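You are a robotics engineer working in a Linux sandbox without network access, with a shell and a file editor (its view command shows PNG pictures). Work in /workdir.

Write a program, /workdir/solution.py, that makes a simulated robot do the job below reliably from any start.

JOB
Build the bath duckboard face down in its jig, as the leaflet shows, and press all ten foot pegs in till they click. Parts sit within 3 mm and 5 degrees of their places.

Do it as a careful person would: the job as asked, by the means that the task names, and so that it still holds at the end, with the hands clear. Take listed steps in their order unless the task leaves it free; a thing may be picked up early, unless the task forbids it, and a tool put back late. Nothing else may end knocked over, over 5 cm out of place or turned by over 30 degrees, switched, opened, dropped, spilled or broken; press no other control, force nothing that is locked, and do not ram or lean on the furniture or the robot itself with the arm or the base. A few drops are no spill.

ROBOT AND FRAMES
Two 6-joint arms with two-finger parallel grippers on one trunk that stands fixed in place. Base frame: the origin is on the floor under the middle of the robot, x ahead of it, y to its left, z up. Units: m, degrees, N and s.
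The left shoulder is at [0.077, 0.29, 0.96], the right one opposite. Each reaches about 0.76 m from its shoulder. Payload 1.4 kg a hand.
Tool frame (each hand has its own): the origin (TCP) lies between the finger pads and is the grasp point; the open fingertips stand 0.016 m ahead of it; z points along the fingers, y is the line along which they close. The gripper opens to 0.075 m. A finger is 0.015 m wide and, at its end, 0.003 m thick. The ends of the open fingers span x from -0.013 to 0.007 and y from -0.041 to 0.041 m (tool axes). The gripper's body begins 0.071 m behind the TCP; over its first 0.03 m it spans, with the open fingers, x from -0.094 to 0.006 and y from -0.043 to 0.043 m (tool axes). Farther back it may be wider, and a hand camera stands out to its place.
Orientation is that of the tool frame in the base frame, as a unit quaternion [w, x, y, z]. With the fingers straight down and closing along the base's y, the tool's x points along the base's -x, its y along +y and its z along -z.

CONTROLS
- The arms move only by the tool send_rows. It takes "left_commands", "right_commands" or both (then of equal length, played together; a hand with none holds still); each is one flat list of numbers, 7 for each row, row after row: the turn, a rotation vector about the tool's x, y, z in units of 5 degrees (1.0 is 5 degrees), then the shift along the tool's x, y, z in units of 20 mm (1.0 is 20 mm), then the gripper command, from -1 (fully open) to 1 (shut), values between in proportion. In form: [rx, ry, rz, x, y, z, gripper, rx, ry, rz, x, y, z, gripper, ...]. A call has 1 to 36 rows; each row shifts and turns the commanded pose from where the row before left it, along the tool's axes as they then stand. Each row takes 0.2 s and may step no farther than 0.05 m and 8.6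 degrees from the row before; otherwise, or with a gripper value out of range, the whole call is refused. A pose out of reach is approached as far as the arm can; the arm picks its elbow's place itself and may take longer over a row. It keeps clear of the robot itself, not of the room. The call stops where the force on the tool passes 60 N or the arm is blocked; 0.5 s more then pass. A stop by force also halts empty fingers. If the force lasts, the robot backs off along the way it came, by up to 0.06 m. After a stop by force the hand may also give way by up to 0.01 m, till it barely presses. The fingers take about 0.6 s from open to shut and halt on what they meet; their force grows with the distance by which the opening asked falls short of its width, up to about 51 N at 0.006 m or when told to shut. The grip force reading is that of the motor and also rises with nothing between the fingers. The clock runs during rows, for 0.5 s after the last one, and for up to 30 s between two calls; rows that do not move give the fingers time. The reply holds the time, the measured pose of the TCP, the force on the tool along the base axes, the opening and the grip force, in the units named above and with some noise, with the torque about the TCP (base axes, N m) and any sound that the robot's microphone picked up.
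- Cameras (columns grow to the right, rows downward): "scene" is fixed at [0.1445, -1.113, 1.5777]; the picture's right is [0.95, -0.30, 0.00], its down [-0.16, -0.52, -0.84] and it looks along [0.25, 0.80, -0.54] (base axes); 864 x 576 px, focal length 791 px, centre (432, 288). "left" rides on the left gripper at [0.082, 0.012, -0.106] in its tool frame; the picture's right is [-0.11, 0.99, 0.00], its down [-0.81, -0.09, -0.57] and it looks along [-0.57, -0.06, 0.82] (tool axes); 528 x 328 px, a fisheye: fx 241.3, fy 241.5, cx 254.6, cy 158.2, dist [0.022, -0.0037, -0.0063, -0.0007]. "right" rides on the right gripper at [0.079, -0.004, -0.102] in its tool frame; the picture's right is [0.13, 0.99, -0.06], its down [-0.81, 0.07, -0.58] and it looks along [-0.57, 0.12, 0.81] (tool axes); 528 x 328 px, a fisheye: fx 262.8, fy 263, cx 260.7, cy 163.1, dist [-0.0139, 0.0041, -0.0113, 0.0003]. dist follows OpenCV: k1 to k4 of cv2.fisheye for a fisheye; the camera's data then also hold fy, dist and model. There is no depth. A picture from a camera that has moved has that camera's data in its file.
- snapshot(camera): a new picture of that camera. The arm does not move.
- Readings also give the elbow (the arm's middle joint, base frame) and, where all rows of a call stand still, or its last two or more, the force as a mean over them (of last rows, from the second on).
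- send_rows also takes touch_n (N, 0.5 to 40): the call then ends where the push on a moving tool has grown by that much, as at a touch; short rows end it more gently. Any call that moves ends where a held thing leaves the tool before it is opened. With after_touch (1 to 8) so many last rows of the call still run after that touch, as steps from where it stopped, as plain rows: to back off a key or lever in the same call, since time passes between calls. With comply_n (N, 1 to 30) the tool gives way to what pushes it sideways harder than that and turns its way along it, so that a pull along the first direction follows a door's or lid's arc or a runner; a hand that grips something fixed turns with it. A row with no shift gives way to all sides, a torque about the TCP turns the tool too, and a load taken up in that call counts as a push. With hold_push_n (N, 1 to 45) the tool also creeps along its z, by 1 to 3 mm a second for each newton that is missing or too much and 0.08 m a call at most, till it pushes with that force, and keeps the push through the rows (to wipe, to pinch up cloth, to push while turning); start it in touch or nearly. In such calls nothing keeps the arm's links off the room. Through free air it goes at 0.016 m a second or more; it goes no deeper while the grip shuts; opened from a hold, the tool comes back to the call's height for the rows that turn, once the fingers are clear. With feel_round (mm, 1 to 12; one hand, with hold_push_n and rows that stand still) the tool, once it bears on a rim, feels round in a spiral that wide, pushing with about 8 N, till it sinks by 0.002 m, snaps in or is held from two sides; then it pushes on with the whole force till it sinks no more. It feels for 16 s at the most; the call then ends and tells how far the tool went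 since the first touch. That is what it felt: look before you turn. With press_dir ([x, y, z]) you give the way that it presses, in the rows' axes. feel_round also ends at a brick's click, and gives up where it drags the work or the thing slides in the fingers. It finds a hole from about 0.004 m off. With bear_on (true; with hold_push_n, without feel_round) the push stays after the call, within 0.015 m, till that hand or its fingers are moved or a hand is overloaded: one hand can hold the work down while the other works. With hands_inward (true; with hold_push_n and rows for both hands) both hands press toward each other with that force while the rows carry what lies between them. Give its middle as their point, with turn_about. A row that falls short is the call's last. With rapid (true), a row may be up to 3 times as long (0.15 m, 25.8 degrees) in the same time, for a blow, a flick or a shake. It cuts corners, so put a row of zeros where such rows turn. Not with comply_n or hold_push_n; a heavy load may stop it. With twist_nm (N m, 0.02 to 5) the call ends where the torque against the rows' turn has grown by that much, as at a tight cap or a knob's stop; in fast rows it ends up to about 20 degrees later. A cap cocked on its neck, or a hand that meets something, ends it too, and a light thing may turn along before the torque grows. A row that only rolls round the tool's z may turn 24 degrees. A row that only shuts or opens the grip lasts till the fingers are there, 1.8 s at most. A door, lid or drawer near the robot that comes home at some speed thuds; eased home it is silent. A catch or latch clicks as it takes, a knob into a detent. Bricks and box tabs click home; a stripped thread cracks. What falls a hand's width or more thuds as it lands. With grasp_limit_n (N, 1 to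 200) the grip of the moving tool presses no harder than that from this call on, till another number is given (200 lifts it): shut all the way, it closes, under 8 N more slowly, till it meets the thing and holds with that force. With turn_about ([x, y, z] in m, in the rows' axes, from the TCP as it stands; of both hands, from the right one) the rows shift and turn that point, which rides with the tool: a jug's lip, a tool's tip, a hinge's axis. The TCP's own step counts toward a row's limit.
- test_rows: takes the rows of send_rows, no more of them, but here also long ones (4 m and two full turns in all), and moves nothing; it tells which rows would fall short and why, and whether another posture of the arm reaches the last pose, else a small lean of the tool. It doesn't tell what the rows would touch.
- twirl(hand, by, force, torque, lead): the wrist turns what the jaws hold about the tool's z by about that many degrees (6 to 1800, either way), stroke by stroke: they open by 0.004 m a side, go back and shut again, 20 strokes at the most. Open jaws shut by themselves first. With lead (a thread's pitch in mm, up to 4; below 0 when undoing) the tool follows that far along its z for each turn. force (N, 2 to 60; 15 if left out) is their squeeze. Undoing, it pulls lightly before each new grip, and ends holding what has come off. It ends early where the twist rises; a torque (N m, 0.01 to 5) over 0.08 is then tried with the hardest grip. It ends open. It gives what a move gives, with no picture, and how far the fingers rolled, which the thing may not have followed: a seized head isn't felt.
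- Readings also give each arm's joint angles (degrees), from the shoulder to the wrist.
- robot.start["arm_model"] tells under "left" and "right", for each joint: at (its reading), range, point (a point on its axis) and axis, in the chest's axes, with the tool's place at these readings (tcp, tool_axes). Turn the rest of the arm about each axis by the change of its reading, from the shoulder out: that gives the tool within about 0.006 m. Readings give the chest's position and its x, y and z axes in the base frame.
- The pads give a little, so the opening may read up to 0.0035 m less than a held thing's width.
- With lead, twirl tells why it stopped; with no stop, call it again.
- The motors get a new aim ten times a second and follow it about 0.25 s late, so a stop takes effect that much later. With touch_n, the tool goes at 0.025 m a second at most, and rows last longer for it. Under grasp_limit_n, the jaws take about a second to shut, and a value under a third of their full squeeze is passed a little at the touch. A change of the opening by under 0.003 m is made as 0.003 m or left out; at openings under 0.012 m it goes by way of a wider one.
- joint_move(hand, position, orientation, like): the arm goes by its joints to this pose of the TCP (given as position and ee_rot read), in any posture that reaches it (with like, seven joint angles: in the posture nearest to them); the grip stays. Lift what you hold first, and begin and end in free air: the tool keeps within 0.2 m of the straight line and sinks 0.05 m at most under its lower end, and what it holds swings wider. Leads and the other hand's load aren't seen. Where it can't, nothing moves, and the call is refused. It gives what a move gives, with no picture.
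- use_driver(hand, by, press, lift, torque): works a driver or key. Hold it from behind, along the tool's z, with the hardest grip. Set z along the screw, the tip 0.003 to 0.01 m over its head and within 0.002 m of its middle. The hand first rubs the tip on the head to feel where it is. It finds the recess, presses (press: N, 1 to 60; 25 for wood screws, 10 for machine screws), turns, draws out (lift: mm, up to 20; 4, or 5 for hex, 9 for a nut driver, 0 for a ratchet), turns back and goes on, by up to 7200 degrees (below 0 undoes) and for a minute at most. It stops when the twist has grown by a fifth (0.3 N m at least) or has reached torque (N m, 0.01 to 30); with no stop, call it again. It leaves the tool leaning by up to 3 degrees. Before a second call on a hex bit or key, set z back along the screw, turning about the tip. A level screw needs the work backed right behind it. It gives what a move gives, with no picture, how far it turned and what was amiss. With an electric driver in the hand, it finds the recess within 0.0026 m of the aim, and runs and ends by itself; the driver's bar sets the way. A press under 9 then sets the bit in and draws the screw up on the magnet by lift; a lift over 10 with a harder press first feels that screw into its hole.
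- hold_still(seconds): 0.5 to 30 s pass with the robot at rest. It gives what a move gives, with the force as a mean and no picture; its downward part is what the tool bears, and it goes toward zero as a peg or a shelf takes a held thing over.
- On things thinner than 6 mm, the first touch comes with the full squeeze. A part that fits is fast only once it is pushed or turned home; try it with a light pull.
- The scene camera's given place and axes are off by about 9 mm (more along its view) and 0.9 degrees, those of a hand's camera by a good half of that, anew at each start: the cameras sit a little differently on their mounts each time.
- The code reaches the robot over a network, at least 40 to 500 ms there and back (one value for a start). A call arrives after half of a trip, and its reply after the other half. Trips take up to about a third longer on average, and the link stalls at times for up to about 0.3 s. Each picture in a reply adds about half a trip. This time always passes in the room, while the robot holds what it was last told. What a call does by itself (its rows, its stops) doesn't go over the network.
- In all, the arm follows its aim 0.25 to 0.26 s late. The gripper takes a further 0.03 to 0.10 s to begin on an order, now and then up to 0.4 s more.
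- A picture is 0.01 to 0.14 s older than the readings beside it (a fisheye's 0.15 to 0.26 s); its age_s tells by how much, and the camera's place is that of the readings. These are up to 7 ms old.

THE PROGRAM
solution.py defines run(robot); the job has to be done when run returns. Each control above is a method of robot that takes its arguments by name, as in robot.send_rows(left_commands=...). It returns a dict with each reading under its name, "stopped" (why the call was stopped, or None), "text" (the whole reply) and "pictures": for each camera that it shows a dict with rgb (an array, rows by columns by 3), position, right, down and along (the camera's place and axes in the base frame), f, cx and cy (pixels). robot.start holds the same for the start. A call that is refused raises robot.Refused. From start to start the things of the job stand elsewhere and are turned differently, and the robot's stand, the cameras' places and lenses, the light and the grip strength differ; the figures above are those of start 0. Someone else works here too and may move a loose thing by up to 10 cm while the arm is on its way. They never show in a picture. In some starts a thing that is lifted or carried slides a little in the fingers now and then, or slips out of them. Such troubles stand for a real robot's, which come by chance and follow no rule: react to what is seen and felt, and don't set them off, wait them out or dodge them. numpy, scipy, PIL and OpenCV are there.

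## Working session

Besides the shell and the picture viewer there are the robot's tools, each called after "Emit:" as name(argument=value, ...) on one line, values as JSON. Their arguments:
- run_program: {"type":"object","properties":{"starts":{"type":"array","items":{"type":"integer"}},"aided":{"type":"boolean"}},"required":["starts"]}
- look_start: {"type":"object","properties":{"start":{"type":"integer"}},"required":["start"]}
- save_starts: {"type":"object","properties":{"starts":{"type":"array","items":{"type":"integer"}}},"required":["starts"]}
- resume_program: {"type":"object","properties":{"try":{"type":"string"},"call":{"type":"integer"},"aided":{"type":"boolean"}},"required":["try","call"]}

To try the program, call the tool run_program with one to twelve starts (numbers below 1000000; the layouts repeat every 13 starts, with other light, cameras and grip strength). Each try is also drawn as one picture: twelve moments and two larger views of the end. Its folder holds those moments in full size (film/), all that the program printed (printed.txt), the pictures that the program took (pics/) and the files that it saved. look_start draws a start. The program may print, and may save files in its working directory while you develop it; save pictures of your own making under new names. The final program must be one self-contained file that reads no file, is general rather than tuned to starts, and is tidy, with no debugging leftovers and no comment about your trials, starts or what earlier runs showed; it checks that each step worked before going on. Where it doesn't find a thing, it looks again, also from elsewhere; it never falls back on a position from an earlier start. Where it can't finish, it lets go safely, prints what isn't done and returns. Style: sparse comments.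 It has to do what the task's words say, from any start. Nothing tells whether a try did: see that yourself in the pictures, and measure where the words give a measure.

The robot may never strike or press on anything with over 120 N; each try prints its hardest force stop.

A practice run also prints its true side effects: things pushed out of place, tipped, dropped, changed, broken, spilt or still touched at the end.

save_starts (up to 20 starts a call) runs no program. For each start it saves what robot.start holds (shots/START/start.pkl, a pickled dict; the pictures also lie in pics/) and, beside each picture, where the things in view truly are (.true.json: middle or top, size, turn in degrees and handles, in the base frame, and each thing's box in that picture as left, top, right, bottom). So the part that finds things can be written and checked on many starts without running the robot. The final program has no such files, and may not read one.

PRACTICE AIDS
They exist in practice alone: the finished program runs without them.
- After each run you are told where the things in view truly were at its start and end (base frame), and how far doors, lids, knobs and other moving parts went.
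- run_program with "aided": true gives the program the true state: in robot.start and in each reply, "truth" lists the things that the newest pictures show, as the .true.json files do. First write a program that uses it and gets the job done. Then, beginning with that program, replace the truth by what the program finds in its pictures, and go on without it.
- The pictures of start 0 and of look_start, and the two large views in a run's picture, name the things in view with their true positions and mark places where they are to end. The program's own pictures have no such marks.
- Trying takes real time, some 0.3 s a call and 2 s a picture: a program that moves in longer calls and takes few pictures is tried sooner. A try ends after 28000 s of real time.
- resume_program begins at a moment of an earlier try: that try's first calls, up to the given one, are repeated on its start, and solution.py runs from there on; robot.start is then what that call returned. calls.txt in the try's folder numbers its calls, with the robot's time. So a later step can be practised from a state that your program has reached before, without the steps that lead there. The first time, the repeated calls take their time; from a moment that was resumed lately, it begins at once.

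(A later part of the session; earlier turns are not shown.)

Emit:
run_program(starts=[216,212,219,215,220,221,222,223])

```text
start 216: the program ran to its end; ended at 1556 s after 471 calls; force stops 0; side effects: none; picture: runs/062_start216/film.png
truly, at the start (base frame, m): duckboard jig middle [0.5, 0.181, 0.753], turned -85.0 degrees; cypress slat middle [0.446, 0.358, 0.745], turned -165.0 degrees; cypress slat middle [0.437, 0.414, 0.745], turned 10.0 degrees; cypress slat middle [0.434, 0.461, 0.745], turned -169.0 degrees; cypress slat middle [0.418, 0.521, 0.745], turned -168.0 degrees; cypress slat middle [0.412, 0.584, 0.745], turned -172.0 degrees; notched batten middle [0.495, -0.006, 0.747], turned 100.0 degrees; notched batten middle [0.304, 0.027, 0.739], turned 175.0 degrees; foot peg middle [0.418, -0.108, 0.758], turned 4.0 degrees; foot peg middle [0.425, -0.152, 0.758], turned 70.0 degrees; foot peg middle [0.431, -0.196, 0.758], turned -159.0 degrees; foot peg middle [0.462, -0.101, 0.758], turned -141.0 degrees; foot peg middle [0.468, -0.146, 0.758], turned -130.0 degrees; foot peg middle [0.475, -0.19, 0.758], turned 155.0 degrees; foot peg middle [0.648, -0.087, 0.747], turned 69.0 degrees; foot peg middle [0.587, -0.05, 0.747], turned -45.0 degrees
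truly, at the end (base frame, m): duckboard jig middle [0.498, 0.182, 0.753], turned -85.0 degrees; cypress slat middle [0.577, 0.188, 0.755], turned -86.0 degrees; cypress slat middle [0.537, 0.185, 0.755], turned -85.0 degrees; cypress slat middle [0.497, 0.182, 0.755], turned 95.0 degrees; cypress slat middle [0.457, 0.178, 0.755], turned 94.0 degrees; cypress slat middle [0.417, 0.175, 0.755], turned 94.0 degrees; notched batten middle [0.492, 0.243, 0.766], turned 94.0 degrees; notched batten middle [0.502, 0.12, 0.766], turned -86.0 degrees; foot peg middle [0.502, 0.12, 0.769], turned 36.0 degrees; foot peg middle [0.412, 0.237, 0.769], turned 113.0 degrees; foot peg middle [0.422, 0.113, 0.769], turned -120.0 degrees; foot peg middle [0.572, 0.249, 0.769], turned -98.0 degrees; foot peg middle [0.452, 0.24, 0.769], turned -90.0 degrees; foot peg middle [0.462, 0.116, 0.769], turned -171.0 degrees; foot peg middle [0.492, 0.244, 0.769], turned 136.0 degrees; foot peg middle [0.542, 0.123, 0.769], turned -125.0 degrees
The duckboard is built, and all ten pegs have clicked.

start 212: the program ran to its end; ended at 1596 s after 457 calls; force stops 0; side effects: none; picture: runs/062_start212/film.png
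truly, at the start (base frame, m): duckboard jig middle [0.484, 0.166, 0.763], turned -84.0 degrees; cypress slat middle [0.459, 0.333, 0.755], turned 179.0 degrees; cypress slat middle [0.472, 0.397, 0.755], turned 10.0 degrees; cypress slat middle [0.45, 0.446, 0.755], turned -172.0 degrees; cypress slat middle [0.441, 0.502, 0.755], turned -178.0 degrees; cypress slat middle [0.404, 0.556, 0.755], turned 3.0 degrees; notched batten middle [0.498, 0.001, 0.757], turned 96.0 degrees; notched batten middle [0.516, -0.045, 0.757], turned 97.0 degrees; foot peg middle [0.44, -0.121, 0.767], turned 165.0 degrees; foot peg middle [0.446, -0.164, 0.767], turned -111.0 degrees; foot peg middle [0.459, -0.227, 0.767], turned 173.0 degrees; foot peg middle [0.469, -0.085, 0.756], turned 72.0 degrees; foot peg middle [0.489, -0.158, 0.767], turned 158.0 degrees; foot peg middle [0.495, -0.202, 0.767], turned 79.0 degrees; foot peg middle [0.652, -0.082, 0.756], turned -171.0 degrees; foot peg middle [0.652, -0.132, 0.756], turned 121.0 degrees
truly, at the end (base frame, m): duckboard jig middle [0.484, 0.166, 0.763], turned -84.0 degrees; cypress slat middle [0.444, 0.162, 0.764], turned 96.0 degrees; cypress slat middle [0.522, 0.171, 0.764], turned -84.0 degrees; cypress slat middle [0.405, 0.157, 0.764], turned 96.0 degrees; cypress slat middle [0.483, 0.166, 0.764], turned 96.0 degrees; cypress slat middle [0.561, 0.175, 0.764], turned -84.0 degrees; notched batten middle [0.49, 0.105, 0.775], turned 96.0 degrees; notched batten middle [0.476, 0.227, 0.775], turned 96.0 degrees; foot peg middle [0.555, 0.235, 0.778], turned -146.0 degrees; foot peg middle [0.437, 0.222, 0.778], turned -71.0 degrees; foot peg middle [0.412, 0.097, 0.778], turned 138.0 degrees; foot peg middle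 [0.568, 0.114, 0.778], turned 155.0 degrees; foot peg middle [0.49, 0.106, 0.779], turned -177.0 degrees; foot peg middle [0.451, 0.101, 0.779], turned 108.0 degrees; foot peg middle [0.398, 0.218, 0.778], turned -111.0 degrees; foot peg middle [0.516, 0.231, 0.779], turned -180.0 degrees
The duckboard is built, and all ten pegs have clicked.

start 219: the program ran to its end; ended at 5122 s after 1376 calls; force stops 1, the hardest at 60 N; side effects: none; picture: runs/062_start219/film.png
truly, at the start (base frame, m): duckboard jig middle [0.513, 0.11, 0.754], turned -90.0 degrees; cypress slat middle [0.521, 0.273, 0.746], turned 178.0 degrees; cypress slat middle [0.449, 0.328, 0.746], turned 3.0 degrees; cypress slat middle [0.503, 0.381, 0.746], turned -177.0 degrees; cypress slat middle [0.494, 0.437, 0.746], turned -174.0 degrees; cypress slat middle [0.498, 0.492, 0.746], turned -177.0 degrees; notched batten middle [0.469, -0.082, 0.748], turned -78.0 degrees; notched batten middle [0.34, 0.07, 0.74], turned 23.0 degrees; foot peg middle [0.437, -0.18, 0.758], turned -90.0 degrees; foot peg middle [0.439, -0.223, 0.758], turned -69.0 degrees; foot peg middle [0.441, -0.267, 0.758], turned 131.0 degrees; foot peg middle [0.48, -0.178, 0.758], turned -31.0 degrees; foot peg middle [0.482, -0.221, 0.758], turned -50.0 degrees; foot peg middle [0.484, -0.265, 0.758], turned 131.0 degrees; foot peg middle [0.632, -0.178, 0.747], turned -160.0 degrees; foot peg middle [0.654, -0.128, 0.747], turned 144.0 degrees
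truly, at the end (base frame, m): duckboard jig middle [0.517, 0.105, 0.754], turned -87.0 degrees; cypress slat middle [0.47, -0.277, 0.779], turned -90.0 degrees; cypress slat middle [0.548, -0.275, 0.778], turned -90.0 degrees; cypress slat middle [0.43, -0.278, 0.782], turned -90.0 degrees; cypress slat middle [0.509, -0.275, 0.778], turned 90.0 degrees; cypress slat middle [0.391, -0.279, 0.778], turned -90.0 degrees; notched batten middle [0.469, -0.332, 0.751], turned 91.0 degrees; notched batten middle [0.47, -0.215, 0.783], turned -88.0 degrees; foot peg middle [0.509, -0.213, 0.78], turned -156.0 degrees; foot peg middle [0.285, -0.073, 0.738], turned -123.0 degrees; foot peg middle [0.47, -0.214, 0.78], turned -163.0 degrees; foot peg middle [0.507, 0.161, 0.755], turned 90.0 degrees; foot peg middle [0.548, -0.212, 0.78], turned 176.0 degrees; blue pyjama top middle [0.507, 0.675, 0.766], its own corners (two of the hem, then the upper outer ends) [[0.544, 0.58, 0.735], [0.542, 0.672, 0.733], [0.576, 0.747, 0.736], [0.413, 0.637, 0.733]], the middle of its top edge [0.462, 0.768, 0.743], 23% lying open
Not in place: 3 peg(s)

start 215: the program ran to its end; ended at 1572 s after 448 calls; force stops 0; side effects: none; picture: runs/062_start215/film.png
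truly, at the start (base frame, m): duckboard jig middle [0.534, 0.099, 0.764], turned -95.0 degrees; cypress slat middle [0.525, 0.31, 0.755], turned 6.0 degrees; cypress slat middle [0.511, 0.364, 0.755], turned -178.0 degrees; cypress slat middle [0.519, 0.418, 0.755], turned -175.0 degrees; cypress slat middle [0.506, 0.483, 0.755], turned -3.0 degrees; cypress slat middle [0.424, 0.529, 0.755], turned -2.0 degrees; notched batten middle [0.286, -0.043, 0.749], turned -54.0 degrees; notched batten middle [0.535, -0.103, 0.757], turned 96.0 degrees; foot peg middle [0.414, -0.186, 0.767], turned -77.0 degrees; foot peg middle [0.438, -0.221, 0.768], turned -88.0 degrees; foot peg middle [0.44, -0.267, 0.768], turned 126.0 degrees; foot peg middle [0.481, -0.172, 0.768], turned 11.0 degrees; foot peg middle [0.483, -0.219, 0.768], turned 98.0 degrees; foot peg middle [0.485, -0.265, 0.768], turned -120.0 degrees; foot peg middle [0.64, -0.14, 0.757], turned 122.0 degrees; foot peg middle [0.608, -0.177, 0.757], turned 176.0 degrees
truly, at the end (base frame, m): duckboard jig middle [0.532, 0.099, 0.764], turned -95.0 degrees; cypress slat middle [0.449, 0.107, 0.765], turned -95.0 degrees; cypress slat middle [0.573, 0.096, 0.765], turned -95.0 degrees; cypress slat middle [0.532, 0.1, 0.765], turned 85.0 degrees; cypress slat middle [0.49, 0.103, 0.765], turned -95.0 degrees; cypress slat middle [0.615, 0.092, 0.765], turned 85.0 degrees; notched batten middle [0.537, 0.164, 0.777], turned 85.0 degrees; notched batten middle [0.526, 0.035, 0.777], turned 85.0 degrees; foot peg middle [0.609, 0.027, 0.78], turned -46.0 degrees; foot peg middle [0.443, 0.043, 0.78], turned -67.0 degrees; foot peg middle [0.568, 0.031, 0.781], turned 152.0 degrees; foot peg middle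 [0.621, 0.156, 0.78], turned 43.0 degrees; foot peg middle [0.485, 0.039, 0.78], turned 122.0 degrees; foot peg middle [0.526, 0.035, 0.78], turned -95.0 degrees; foot peg middle [0.538, 0.164, 0.78], turned 148.0 degrees; foot peg middle [0.579, 0.16, 0.78], turned 150.0 degrees
The duckboard is built, and all ten pegs have clicked.

start 220: the program ran to its end; ended at 1980 s after 579 calls; force stops 0; side effects: none; picture: runs/062_start220/film.png
truly, at the start (base frame, m): duckboard jig middle [0.528, 0.011, 0.754], turned -102.0 degrees; cypress slat middle [0.567, 0.183, 0.746], turned 168.0 degrees; cypress slat middle [0.587, 0.256, 0.746], turned 167.0 degrees; cypress slat middle [0.59, 0.306, 0.746], turned 166.0 degrees; cypress slat middle [0.604, 0.361, 0.746], turned -9.0 degrees; cypress slat middle [0.618, 0.417, 0.746], turned 166.0 degrees; notched batten middle [0.472, -0.152, 0.748], turned 78.0 degrees; notched batten middle [0.459, -0.191, 0.748], turned 75.0 degrees; foot peg middle [0.363, -0.228, 0.758], turned 57.0 degrees; foot peg middle [0.353, -0.271, 0.758], turned 22.0 degrees; foot peg middle [0.342, -0.315, 0.758], turned -66.0 degrees; foot peg middle [0.406, -0.238, 0.758], turned 146.0 degrees; foot peg middle [0.395, -0.282, 0.758], turned -34.0 degrees; foot peg middle [0.385, -0.325, 0.758], turned -14.0 degrees; foot peg middle [0.411, -0.394, 0.74], turned -29.0 degrees; foot peg middle [0.451, -0.402, 0.74], turned -153.0 degrees
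truly, at the end (base frame, m): duckboard jig middle [0.527, 0.011, 0.754], turned -102.0 degrees; cypress slat middle [0.606, -0.006, 0.755], turned 78.0 degrees; cypress slat middle [0.566, 0.002, 0.755], turned 78.0 degrees; cypress slat middle [0.448, 0.027, 0.755], turned 78.0 degrees; cypress slat middle [0.527, 0.011, 0.755], turned -102.0 degrees; cypress slat middle [0.488, 0.019, 0.755], turned 78.0 degrees; notched batten middle [0.515, -0.05, 0.767], turned 78.0 degrees; notched batten middle [0.539, 0.072, 0.767], turned 78.0 degrees; foot peg middle [0.461, 0.088, 0.77], turned 123.0 degrees; foot peg middle [0.515, -0.05, 0.77], turned 57.0 degrees; foot peg middle [0.475, -0.042, 0.77], turned -37.0 degrees; foot peg middle [0.593, -0.066, 0.771], turned 161.0 degrees; foot peg middle [0.554, -0.058, 0.77], turned -10.0 degrees; foot peg middle [0.436, -0.034, 0.77], turned 26.0 degrees; foot peg middle [0.579, 0.063, 0.77], turned 166.0 degrees; foot peg middle [0.618, 0.055, 0.77], turned -167.0 degrees
The duckboard is built, and all ten pegs have clicked.

start 221: the program ran to its end; ended at 1977 s after 624 calls; force stops 0; side effects: none; picture: runs/062_start221/film.png
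truly, at the start (base frame, m): duckboard jig middle [0.567, 0.061, 0.767], turned -85.0 degrees; cypress slat middle [0.37, 0.131, 0.751], turned -92.0 degrees; cypress slat middle [0.555, 0.273, 0.759], turned 180.0 degrees; cypress slat middle [0.533, 0.326, 0.759], turned 177.0 degrees; cypress slat middle [0.528, 0.405, 0.759], turned -180.0 degrees; cypress slat middle [0.534, 0.454, 0.759], turned -178.0 degrees; notched batten middle [0.54, -0.126, 0.761], turned 86.0 degrees; notched batten middle [0.46, -0.178, 0.761], turned -88.0 degrees; foot peg middle [0.464, -0.247, 0.772], turned -90.0 degrees; foot peg middle [0.466, -0.292, 0.772], turned 45.0 degrees; foot peg middle [0.467, -0.338, 0.772], turned -88.0 degrees; foot peg middle [0.509, -0.245, 0.772], turned 10.0 degrees; foot peg middle [0.51, -0.291, 0.772], turned -132.0 degrees; foot peg middle [0.512, -0.336, 0.772], turned 178.0 degrees; foot peg middle [0.664, -0.231, 0.76], turned 123.0 degrees; foot peg middle [0.629, -0.313, 0.76], turned -100.0 degrees
truly, at the end (base frame, m): duckboard jig middle [0.566, 0.061, 0.767], turned -85.0 degrees; cypress slat middle [0.647, 0.069, 0.769], turned -85.0 degrees; cypress slat middle [0.484, 0.053, 0.769], turned 95.0 degrees; cypress slat middle [0.525, 0.057, 0.769], turned 95.0 degrees; cypress slat middle [0.606, 0.065, 0.769], turned 95.0 degrees; cypress slat middle [0.566, 0.061, 0.769], turned 95.0 degrees; notched batten middle [0.559, 0.124, 0.78], turned -85.0 degrees; notched batten middle [0.571, -0.002, 0.78], turned -85.0 degrees; foot peg middle [0.519, 0.12, 0.784], turned -61.0 degrees; foot peg middle [0.612, 0.002, 0.784], turned 69.0 degrees; foot peg middle [0.49, -0.009, 0.784], turned -58.0 degrees; foot peg middle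 [0.479, 0.116, 0.784], turned 45.0 degrees; foot peg middle [0.572, -0.002, 0.784], turned -102.0 degrees; foot peg middle [0.531, -0.006, 0.784], turned -154.0 degrees; foot peg middle [0.641, 0.131, 0.783], turned 174.0 degrees; foot peg middle [0.625, -0.316, 0.759], turned -145.0 degrees
Not in place: 1 peg(s)

start 222: the program ran to its end; ended at 1630 s after 543 calls; force stops 0; side effects: none; picture: runs/062_start222/film.png
truly, at the start (base frame, m): duckboard jig middle [0.559, -0.022, 0.755], turned 5.0 degrees; cypress slat middle [0.572, 0.154, 0.747], turned 175.0 degrees; cypress slat middle [0.56, 0.217, 0.747], turned -178.0 degrees; cypress slat middle [0.57, 0.28, 0.747], turned 1.0 degrees; cypress slat middle [0.571, 0.349, 0.747], turned 177.0 degrees; cypress slat middle [0.574, 0.393, 0.747], turned 178.0 degrees; notched batten middle [0.549, -0.164, 0.749], turned 93.0 degrees; notched batten middle [0.556, -0.234, 0.749], turned 96.0 degrees; foot peg middle [0.458, -0.279, 0.76], turned 37.0 degrees; foot peg middle [0.457, -0.323, 0.76], turned -92.0 degrees; foot peg middle [0.455, -0.367, 0.76], turned -35.0 degrees; foot peg middle [0.502, -0.28, 0.76], turned 60.0 degrees; foot peg middle [0.5, -0.324, 0.76], turned -176.0 degrees; foot peg middle [0.499, -0.368, 0.76], turned 89.0 degrees; foot peg middle [0.628, -0.397, 0.749], turned -9.0 degrees; foot peg middle [0.613, -0.321, 0.749], turned -91.0 degrees
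truly, at the end (base frame, m): duckboard jig middle [0.558, -0.022, 0.755], turned 5.0 degrees; cypress slat middle [0.558, -0.023, 0.757], turned -175.0 degrees; cypress slat middle [0.565, -0.101, 0.757], turned 5.0 degrees; cypress slat middle [0.561, -0.062, 0.757], turned 5.0 degrees; cypress slat middle [0.554, 0.017, 0.757], turned -175.0 degrees; cypress slat middle [0.55, 0.056, 0.757], turned -175.0 degrees; notched batten middle [0.497, -0.028, 0.768], turned -175.0 degrees; notched batten middle [0.618, -0.017, 0.768], turned -175.0 degrees; foot peg middle [0.501, -0.068, 0.771], turned 65.0 degrees; foot peg middle [0.504, -0.107, 0.771], turned -68.0 degrees; foot peg middle [0.497, -0.028, 0.771], turned 7.0 degrees; foot peg middle [0.626, -0.095, 0.772], turned 79.0 degrees; foot peg middle [0.493, 0.011, 0.771], turned -135.0 degrees; foot peg middle [0.622, -0.056, 0.772], turned 123.0 degrees; foot peg middle [0.611, 0.062, 0.771], turned 165.0 degrees; foot peg middle [0.618, -0.017, 0.771], turned -117.0 degrees
The duckboard is built, and all ten pegs have clicked.

start 223: the program ran to its end; ended at 1566 s after 499 calls; force stops 0; side effects: none; picture: runs/062_start223/film.png
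truly, at the start (base frame, m): duckboard jig middle [0.552, -0.105, 0.76], turned -98.0 degrees; cypress slat middle [0.556, 0.065, 0.752], turned 166.0 degrees; cypress slat middle [0.572, 0.126, 0.752], turned 164.0 degrees; cypress slat middle [0.6, 0.183, 0.752], turned -15.0 degrees; cypress slat middle [0.618, 0.235, 0.752], turned 167.0 degrees; cypress slat middle [0.623, 0.284, 0.752], turned 166.0 degrees; notched batten middle [0.409, -0.242, 0.754], turned -118.0 degrees; notched batten middle [0.464, -0.326, 0.754], turned 76.0 degrees; foot peg middle [0.362, -0.36, 0.764], turned 61.0 degrees; foot peg middle [0.351, -0.404, 0.764], turned -104.0 degrees; foot peg middle [0.32, -0.444, 0.764], turned 119.0 degrees; foot peg middle [0.405, -0.371, 0.764], turned 71.0 degrees; foot peg middle [0.394, -0.415, 0.764], turned -19.0 degrees; foot peg middle [0.383, -0.459, 0.764], turned 108.0 degrees; foot peg middle [0.435, -0.513, 0.753], turned -73.0 degrees; foot peg middle [0.41, -0.542, 0.746], turned -137.0 degrees
truly, at the end (base frame, m): duckboard jig middle [0.548, -0.106, 0.76], turned -99.0 degrees; cypress slat middle [0.628, -0.118, 0.761], turned -99.0 degrees; cypress slat middle [0.588, -0.112, 0.761], turned 81.0 degrees; cypress slat middle [0.548, -0.106, 0.761], turned -99.0 degrees; cypress slat middle [0.508, -0.1, 0.761], turned 82.0 degrees; cypress slat middle [0.468, -0.094, 0.761], turned 82.0 degrees; notched batten middle [0.557, -0.044, 0.773], turned -99.0 degrees; notched batten middle [0.539, -0.168, 0.773], turned 82.0 degrees; foot peg middle [0.459, -0.156, 0.776], turned 97.0 degrees; foot peg middle [0.579, -0.173, 0.776], turned -70.0 degrees; foot peg middle [0.477, -0.033, 0.778], turned -173.0 degrees;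 foot peg middle [0.539, -0.167, 0.776], turned 111.0 degrees; foot peg middle [0.499, -0.162, 0.776], turned 21.0 degrees; foot peg middle [0.517, -0.038, 0.776], turned 173.0 degrees; foot peg middle [0.597, -0.05, 0.776], turned 138.0 degrees; foot peg middle [0.637, -0.056, 0.776], turned -55.0 degrees
The duckboard is built, and all ten pegs have clicked.
```

```bash
cd /workdir && python sm.py 062 219 221 | tr '|' '\n' | cut -c1-220 | head -300
```

```text
== 219 MOVED  
 c50 s4l 2 m3 z-0.4 
 c66 s3l 0 m3 z-0.5 
 c82 s2l 0 m2 z-0.2 
 c96 s1l 0 m3 z-0.4 
 c112 s0l 0 m2 z-0.2 
 c128 b1l 0 m2 z-0.3 
 c142 b0l 1 m2 z0.1 
 c177 p66 Ur t20 l0 o32>9 w14 x2 snap15 z-1.4 
 c197 p69 Ur t25 l0 o32>8 w14 x2 snap15 z-0.7 
 c217 p72 Ur t30 l0 o32>7 w14 x1 snap19 z-0.5 
 c234 p75 Ur t35 l0 o32>6 w14 x1 snap22 z0.2 
 c252 p78 Ul t35 l0 o32>4 w14 x1 snap19 z-1.1 
 c271 p81 Ul t40 l0 o32>0 w14 FAILED the peg sticks fast 13.90 
 c288 p83 Lr t25 l8 o32>lay-by FAILED the hand did not get to the peg 30.60 
 c297 p85 Lr t30 l8 o32>lay-by w14 
 c312 p87 Lr t-35 l0 o32>5 w14 x2 snap15 z0.3 
 c331 p90 Lr t40 l0 o32>lay-by w14 
 c347 p92 Ll t-35 l0 o32>3 w14 x2 snap19 z0.3 
 c368 p95 Lr t40 l0 o32>lay-by w14 
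 c386 p97 Ll t-35 l0 o32>1 w14 x6 snapNone z8.6 FAILED the peg is not in its hole 14.40 
 c431 p103 Lr t5 l8 o20>lay-by w5 MOVED  
 c453 p106 Ll t-35 l0 o32>2 w14 x1 snapNone z-3.1 FAILED the peg is not in its hole 13.50 MOVED  
 c491 p114 Ur t30 l0 o32>0 FAILED the peg is not where it was 31.90 MOVED  
 c631 p170 Ur t45 l0 o32>0 w13 STOP stopped in row 8 (right hand): the force on the to snapNone z-26.2 FAILED the peg is not in its hole 13.10 
 c656 p175 Lr t-35 l0 o32>2 FAILED the hand did not get to the peg 31.50 
 c664 p177 Lr t-35 l0 o32>2 FAILED the hand did not get to the peg 31.40 
 c676 p180 Lr t-35 l0 o32>2 FAILED the hand did not get to the peg 31.70 MOVED  
 c694 p184 Ll t-25 l-8 o32>2 FAILED the hand did not get to the peg 31.50 
 c703 p186 Ur t40 l0 o32>0 w0 FAILED the fingers did not close on the peg 0.00 MOVED  
 c717 p189 Lr t-35 l0 o32>1 FAILED the hand did not get to the peg 31.70 
 c725 p191 Ll t5 l0 o32>lay-by w14 
 c740 p193 Lr t-35 l0 o32>1 FAILED the hand did not get to the peg 31.40 
 c752 p195 Lr t-35 l0 o32>1 FAILED the hand did not get to the peg 31.90 
 c764 p197 Lr t-30 l0 o32>2 w14 MOVED  x1 snapNone z-6.1 
 c797 p203 Ul t20 l0 o32>2 FAILED the peg is not in its hole 31.70 
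 c810 p207 Lr t-30 l0 o32>1 FAILED the hand did not get to the peg 32.30 
 c820 p209 Lr t-35 l0 o32>1 FAILED the hand did not get to the peg 32.10 
 c832 p212 Ll t5 l0 o32>lay-by w14 MOVED  
 c847 p215 Ll t-30 l0 o32>0 w14 x1 snapNone z-5.4 FAILED the peg is not in its hole 13.50 
 c872 p220 Ll t-25 l-8 o32>1 w14 x1 snapNone z-5.5 FAILED the peg is not in its hole 13.90 
 c896 p225 Ll t5 l0 o32>lay-by w14 MOVED  
 c913 p228 Ll t10 l0 o32>lay-by w15 MOVED  
 c929 p231 Ll t-35 l0 o32>0 w0 FAILED the fingers did not close on the peg 0.00 MOVED  
 c942 p234 Ll t15 l0 o32>lay-by w14 MOVED  
 c959 p237 Ll t15 l0 o32>lay-by w14 MOVED  
 c985 p243 Ll t5 l0 o32>lay-by w14 MOVED  
 c1007 p248 Ll t15 l0 o32>lay-by w14 MOVED  
 c1025 p252 Ll t5 l0 o32>lay-by w14 MOVED  
 c1044 p255 Ll t10 l0 o32>lay-by w14 MOVED  
 c1060 p258 Ll t5 l0 o32>lay-by w14 MOVED  
 c1081 p262 Ll t25 l-8 o32>lay-by FAILED the peg is not where it was 31.50 
 c1089 p265 Ll t10 l0 o32>lay-by w14 MOVED  
 c1105 p268 Ll t5 l0 o32>lay-by w14 MOVED  
 c1123 p271 Ll t15 l-8 o32>lay-by w15 MOVED  
 c1142 p275 Ll t5 l0 o32>lay-by w14 MOVED  
 c1161 p278 Ll t10 l0 o32>lay-by w14 MOVED  
 c1177 p281 Ll t5 l0 o32>lay-by w14 MOVED  
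 c1195 p284 Ll t5 l0 o32>lay-by w14 MOVED  
 c1211 p287 Ll t10 l0 o32>lay-by w14 MOVED  
 c1229 p290 Lr t15 l0 o32>lay-by w14 MOVED  
 c1247 p293 Ll t10 l0 o32>lay-by w14 
 c1267 p296 Lr t15 l0 o32>lay-by w14 
 c1285 p298 Ll t0 l0 o32>lay-by w14 
 c1301 p300 Ll t10 l0 o32>lay-by w14 
 c1322 p304 Ll t5 l0 o32>lay-by w14 
 c1339 p306 Ll t10 l0 o32>lay-by w14 
 c1358 p309 Ll t5 l0 o32>lay-by w14
== 221 MOVED  
 c50 s4l 7 FAILED it does not lie in its seat 37.30 
 c115 p46 s3l 3.65 m2 z-0.1 
 c131 s2l 1 m4 z-0.6 
 c149 s1l 0 m2 z0.2 
 c163 s0l 0 m2 z0.1 
 c179 b1r 1 m2 z0.6 
 c196 b0r 1 
 c207 b0l 0 m3 z-0.2 
 c243 p88 Ur t40 l0 o32>3 w15 x1 snap15 z0.4 
 c260 p91 Ur t35 l0 o32>2 w15 x1 snap15 z1.1 
 c276 p94 Ur t25 l0 o32>1 w15 x1 snap15 z-0.7 
 c292 p97 Ur t20 l0 o32>0 w15 x1 snap15 z-1.1 
 c308 p100 Lr t-35 l0 o32>4 w16 x15 snap24 z2.1 
 c374 p106 Ur t35 l0 o32>5 w15 x1 snap15 z0.6 
 c390 p109 Ur t40 l0 o32>6 w14 x1 snap15 z2.0 
 c406 p112 Lr t40 l8 o32>lay-by w16 
 c422 p114 Ll t-35 l0 o32>9 w14 x1 snap15 z-0.4 
 c439 p117 Lr t10 l8 o32>lay-by w15 
 c456 p119 Ll t-35 l0 o32>8 w15 x3 snap15 z0.7 
 c478 p122 Lr t25 l-8 o26>lay-by w0 FAILED the fingers did not close on the peg 0.00 
 c490 p124 Lr t25 l0 o26>lay-by w0 FAILED the fingers did not close on the peg 0.00 
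 c614 p175 Lr t25 l0 o26>lay-by w0 FAILED the fingers did not close on the peg 0.00
```

```bash
cd /workdir && wc -l src/*.py | tail -50
```

```text
   131 src/arm.py
   102 src/belief.py
    55 src/cam.py
    70 src/debug.py
   296 src/find.py
    89 src/fit.py
   419 src/job.py
   133 src/kin.py
    23 src/main.py
    61 src/old_fit.py
    80 src/old_pegs.py
   388 src/old_top.py
   407 src/pegs.py
    90 src/plan.py
   160 src/shapes.py
   317 src/world.py
    12 src/x1.py
    38 src/x10.py
    12 src/x11.py
    31 src/x12.py
    29 src/x13.py
    32 src/x14.py
    46 src/x15.py
    20 src/x16.py
    81 src/x17.py
    81 src/x18.py
    47 src/x19.py
    31 src/x2.py
    19 src/x20.py
     7 src/x21.py
    11 src/x22.py
     7 src/x23.py
    13 src/x24.py
    18 src/x25.py
    18 src/x26.py
    21 src/x3.py
    21 src/x4.py
    18 src/x5.py
    16 src/x6.py
    21 src/x7.py
    49 src/x8.py
    15 src/x9.py
    47 src/x_probe.py
  3582 total
```

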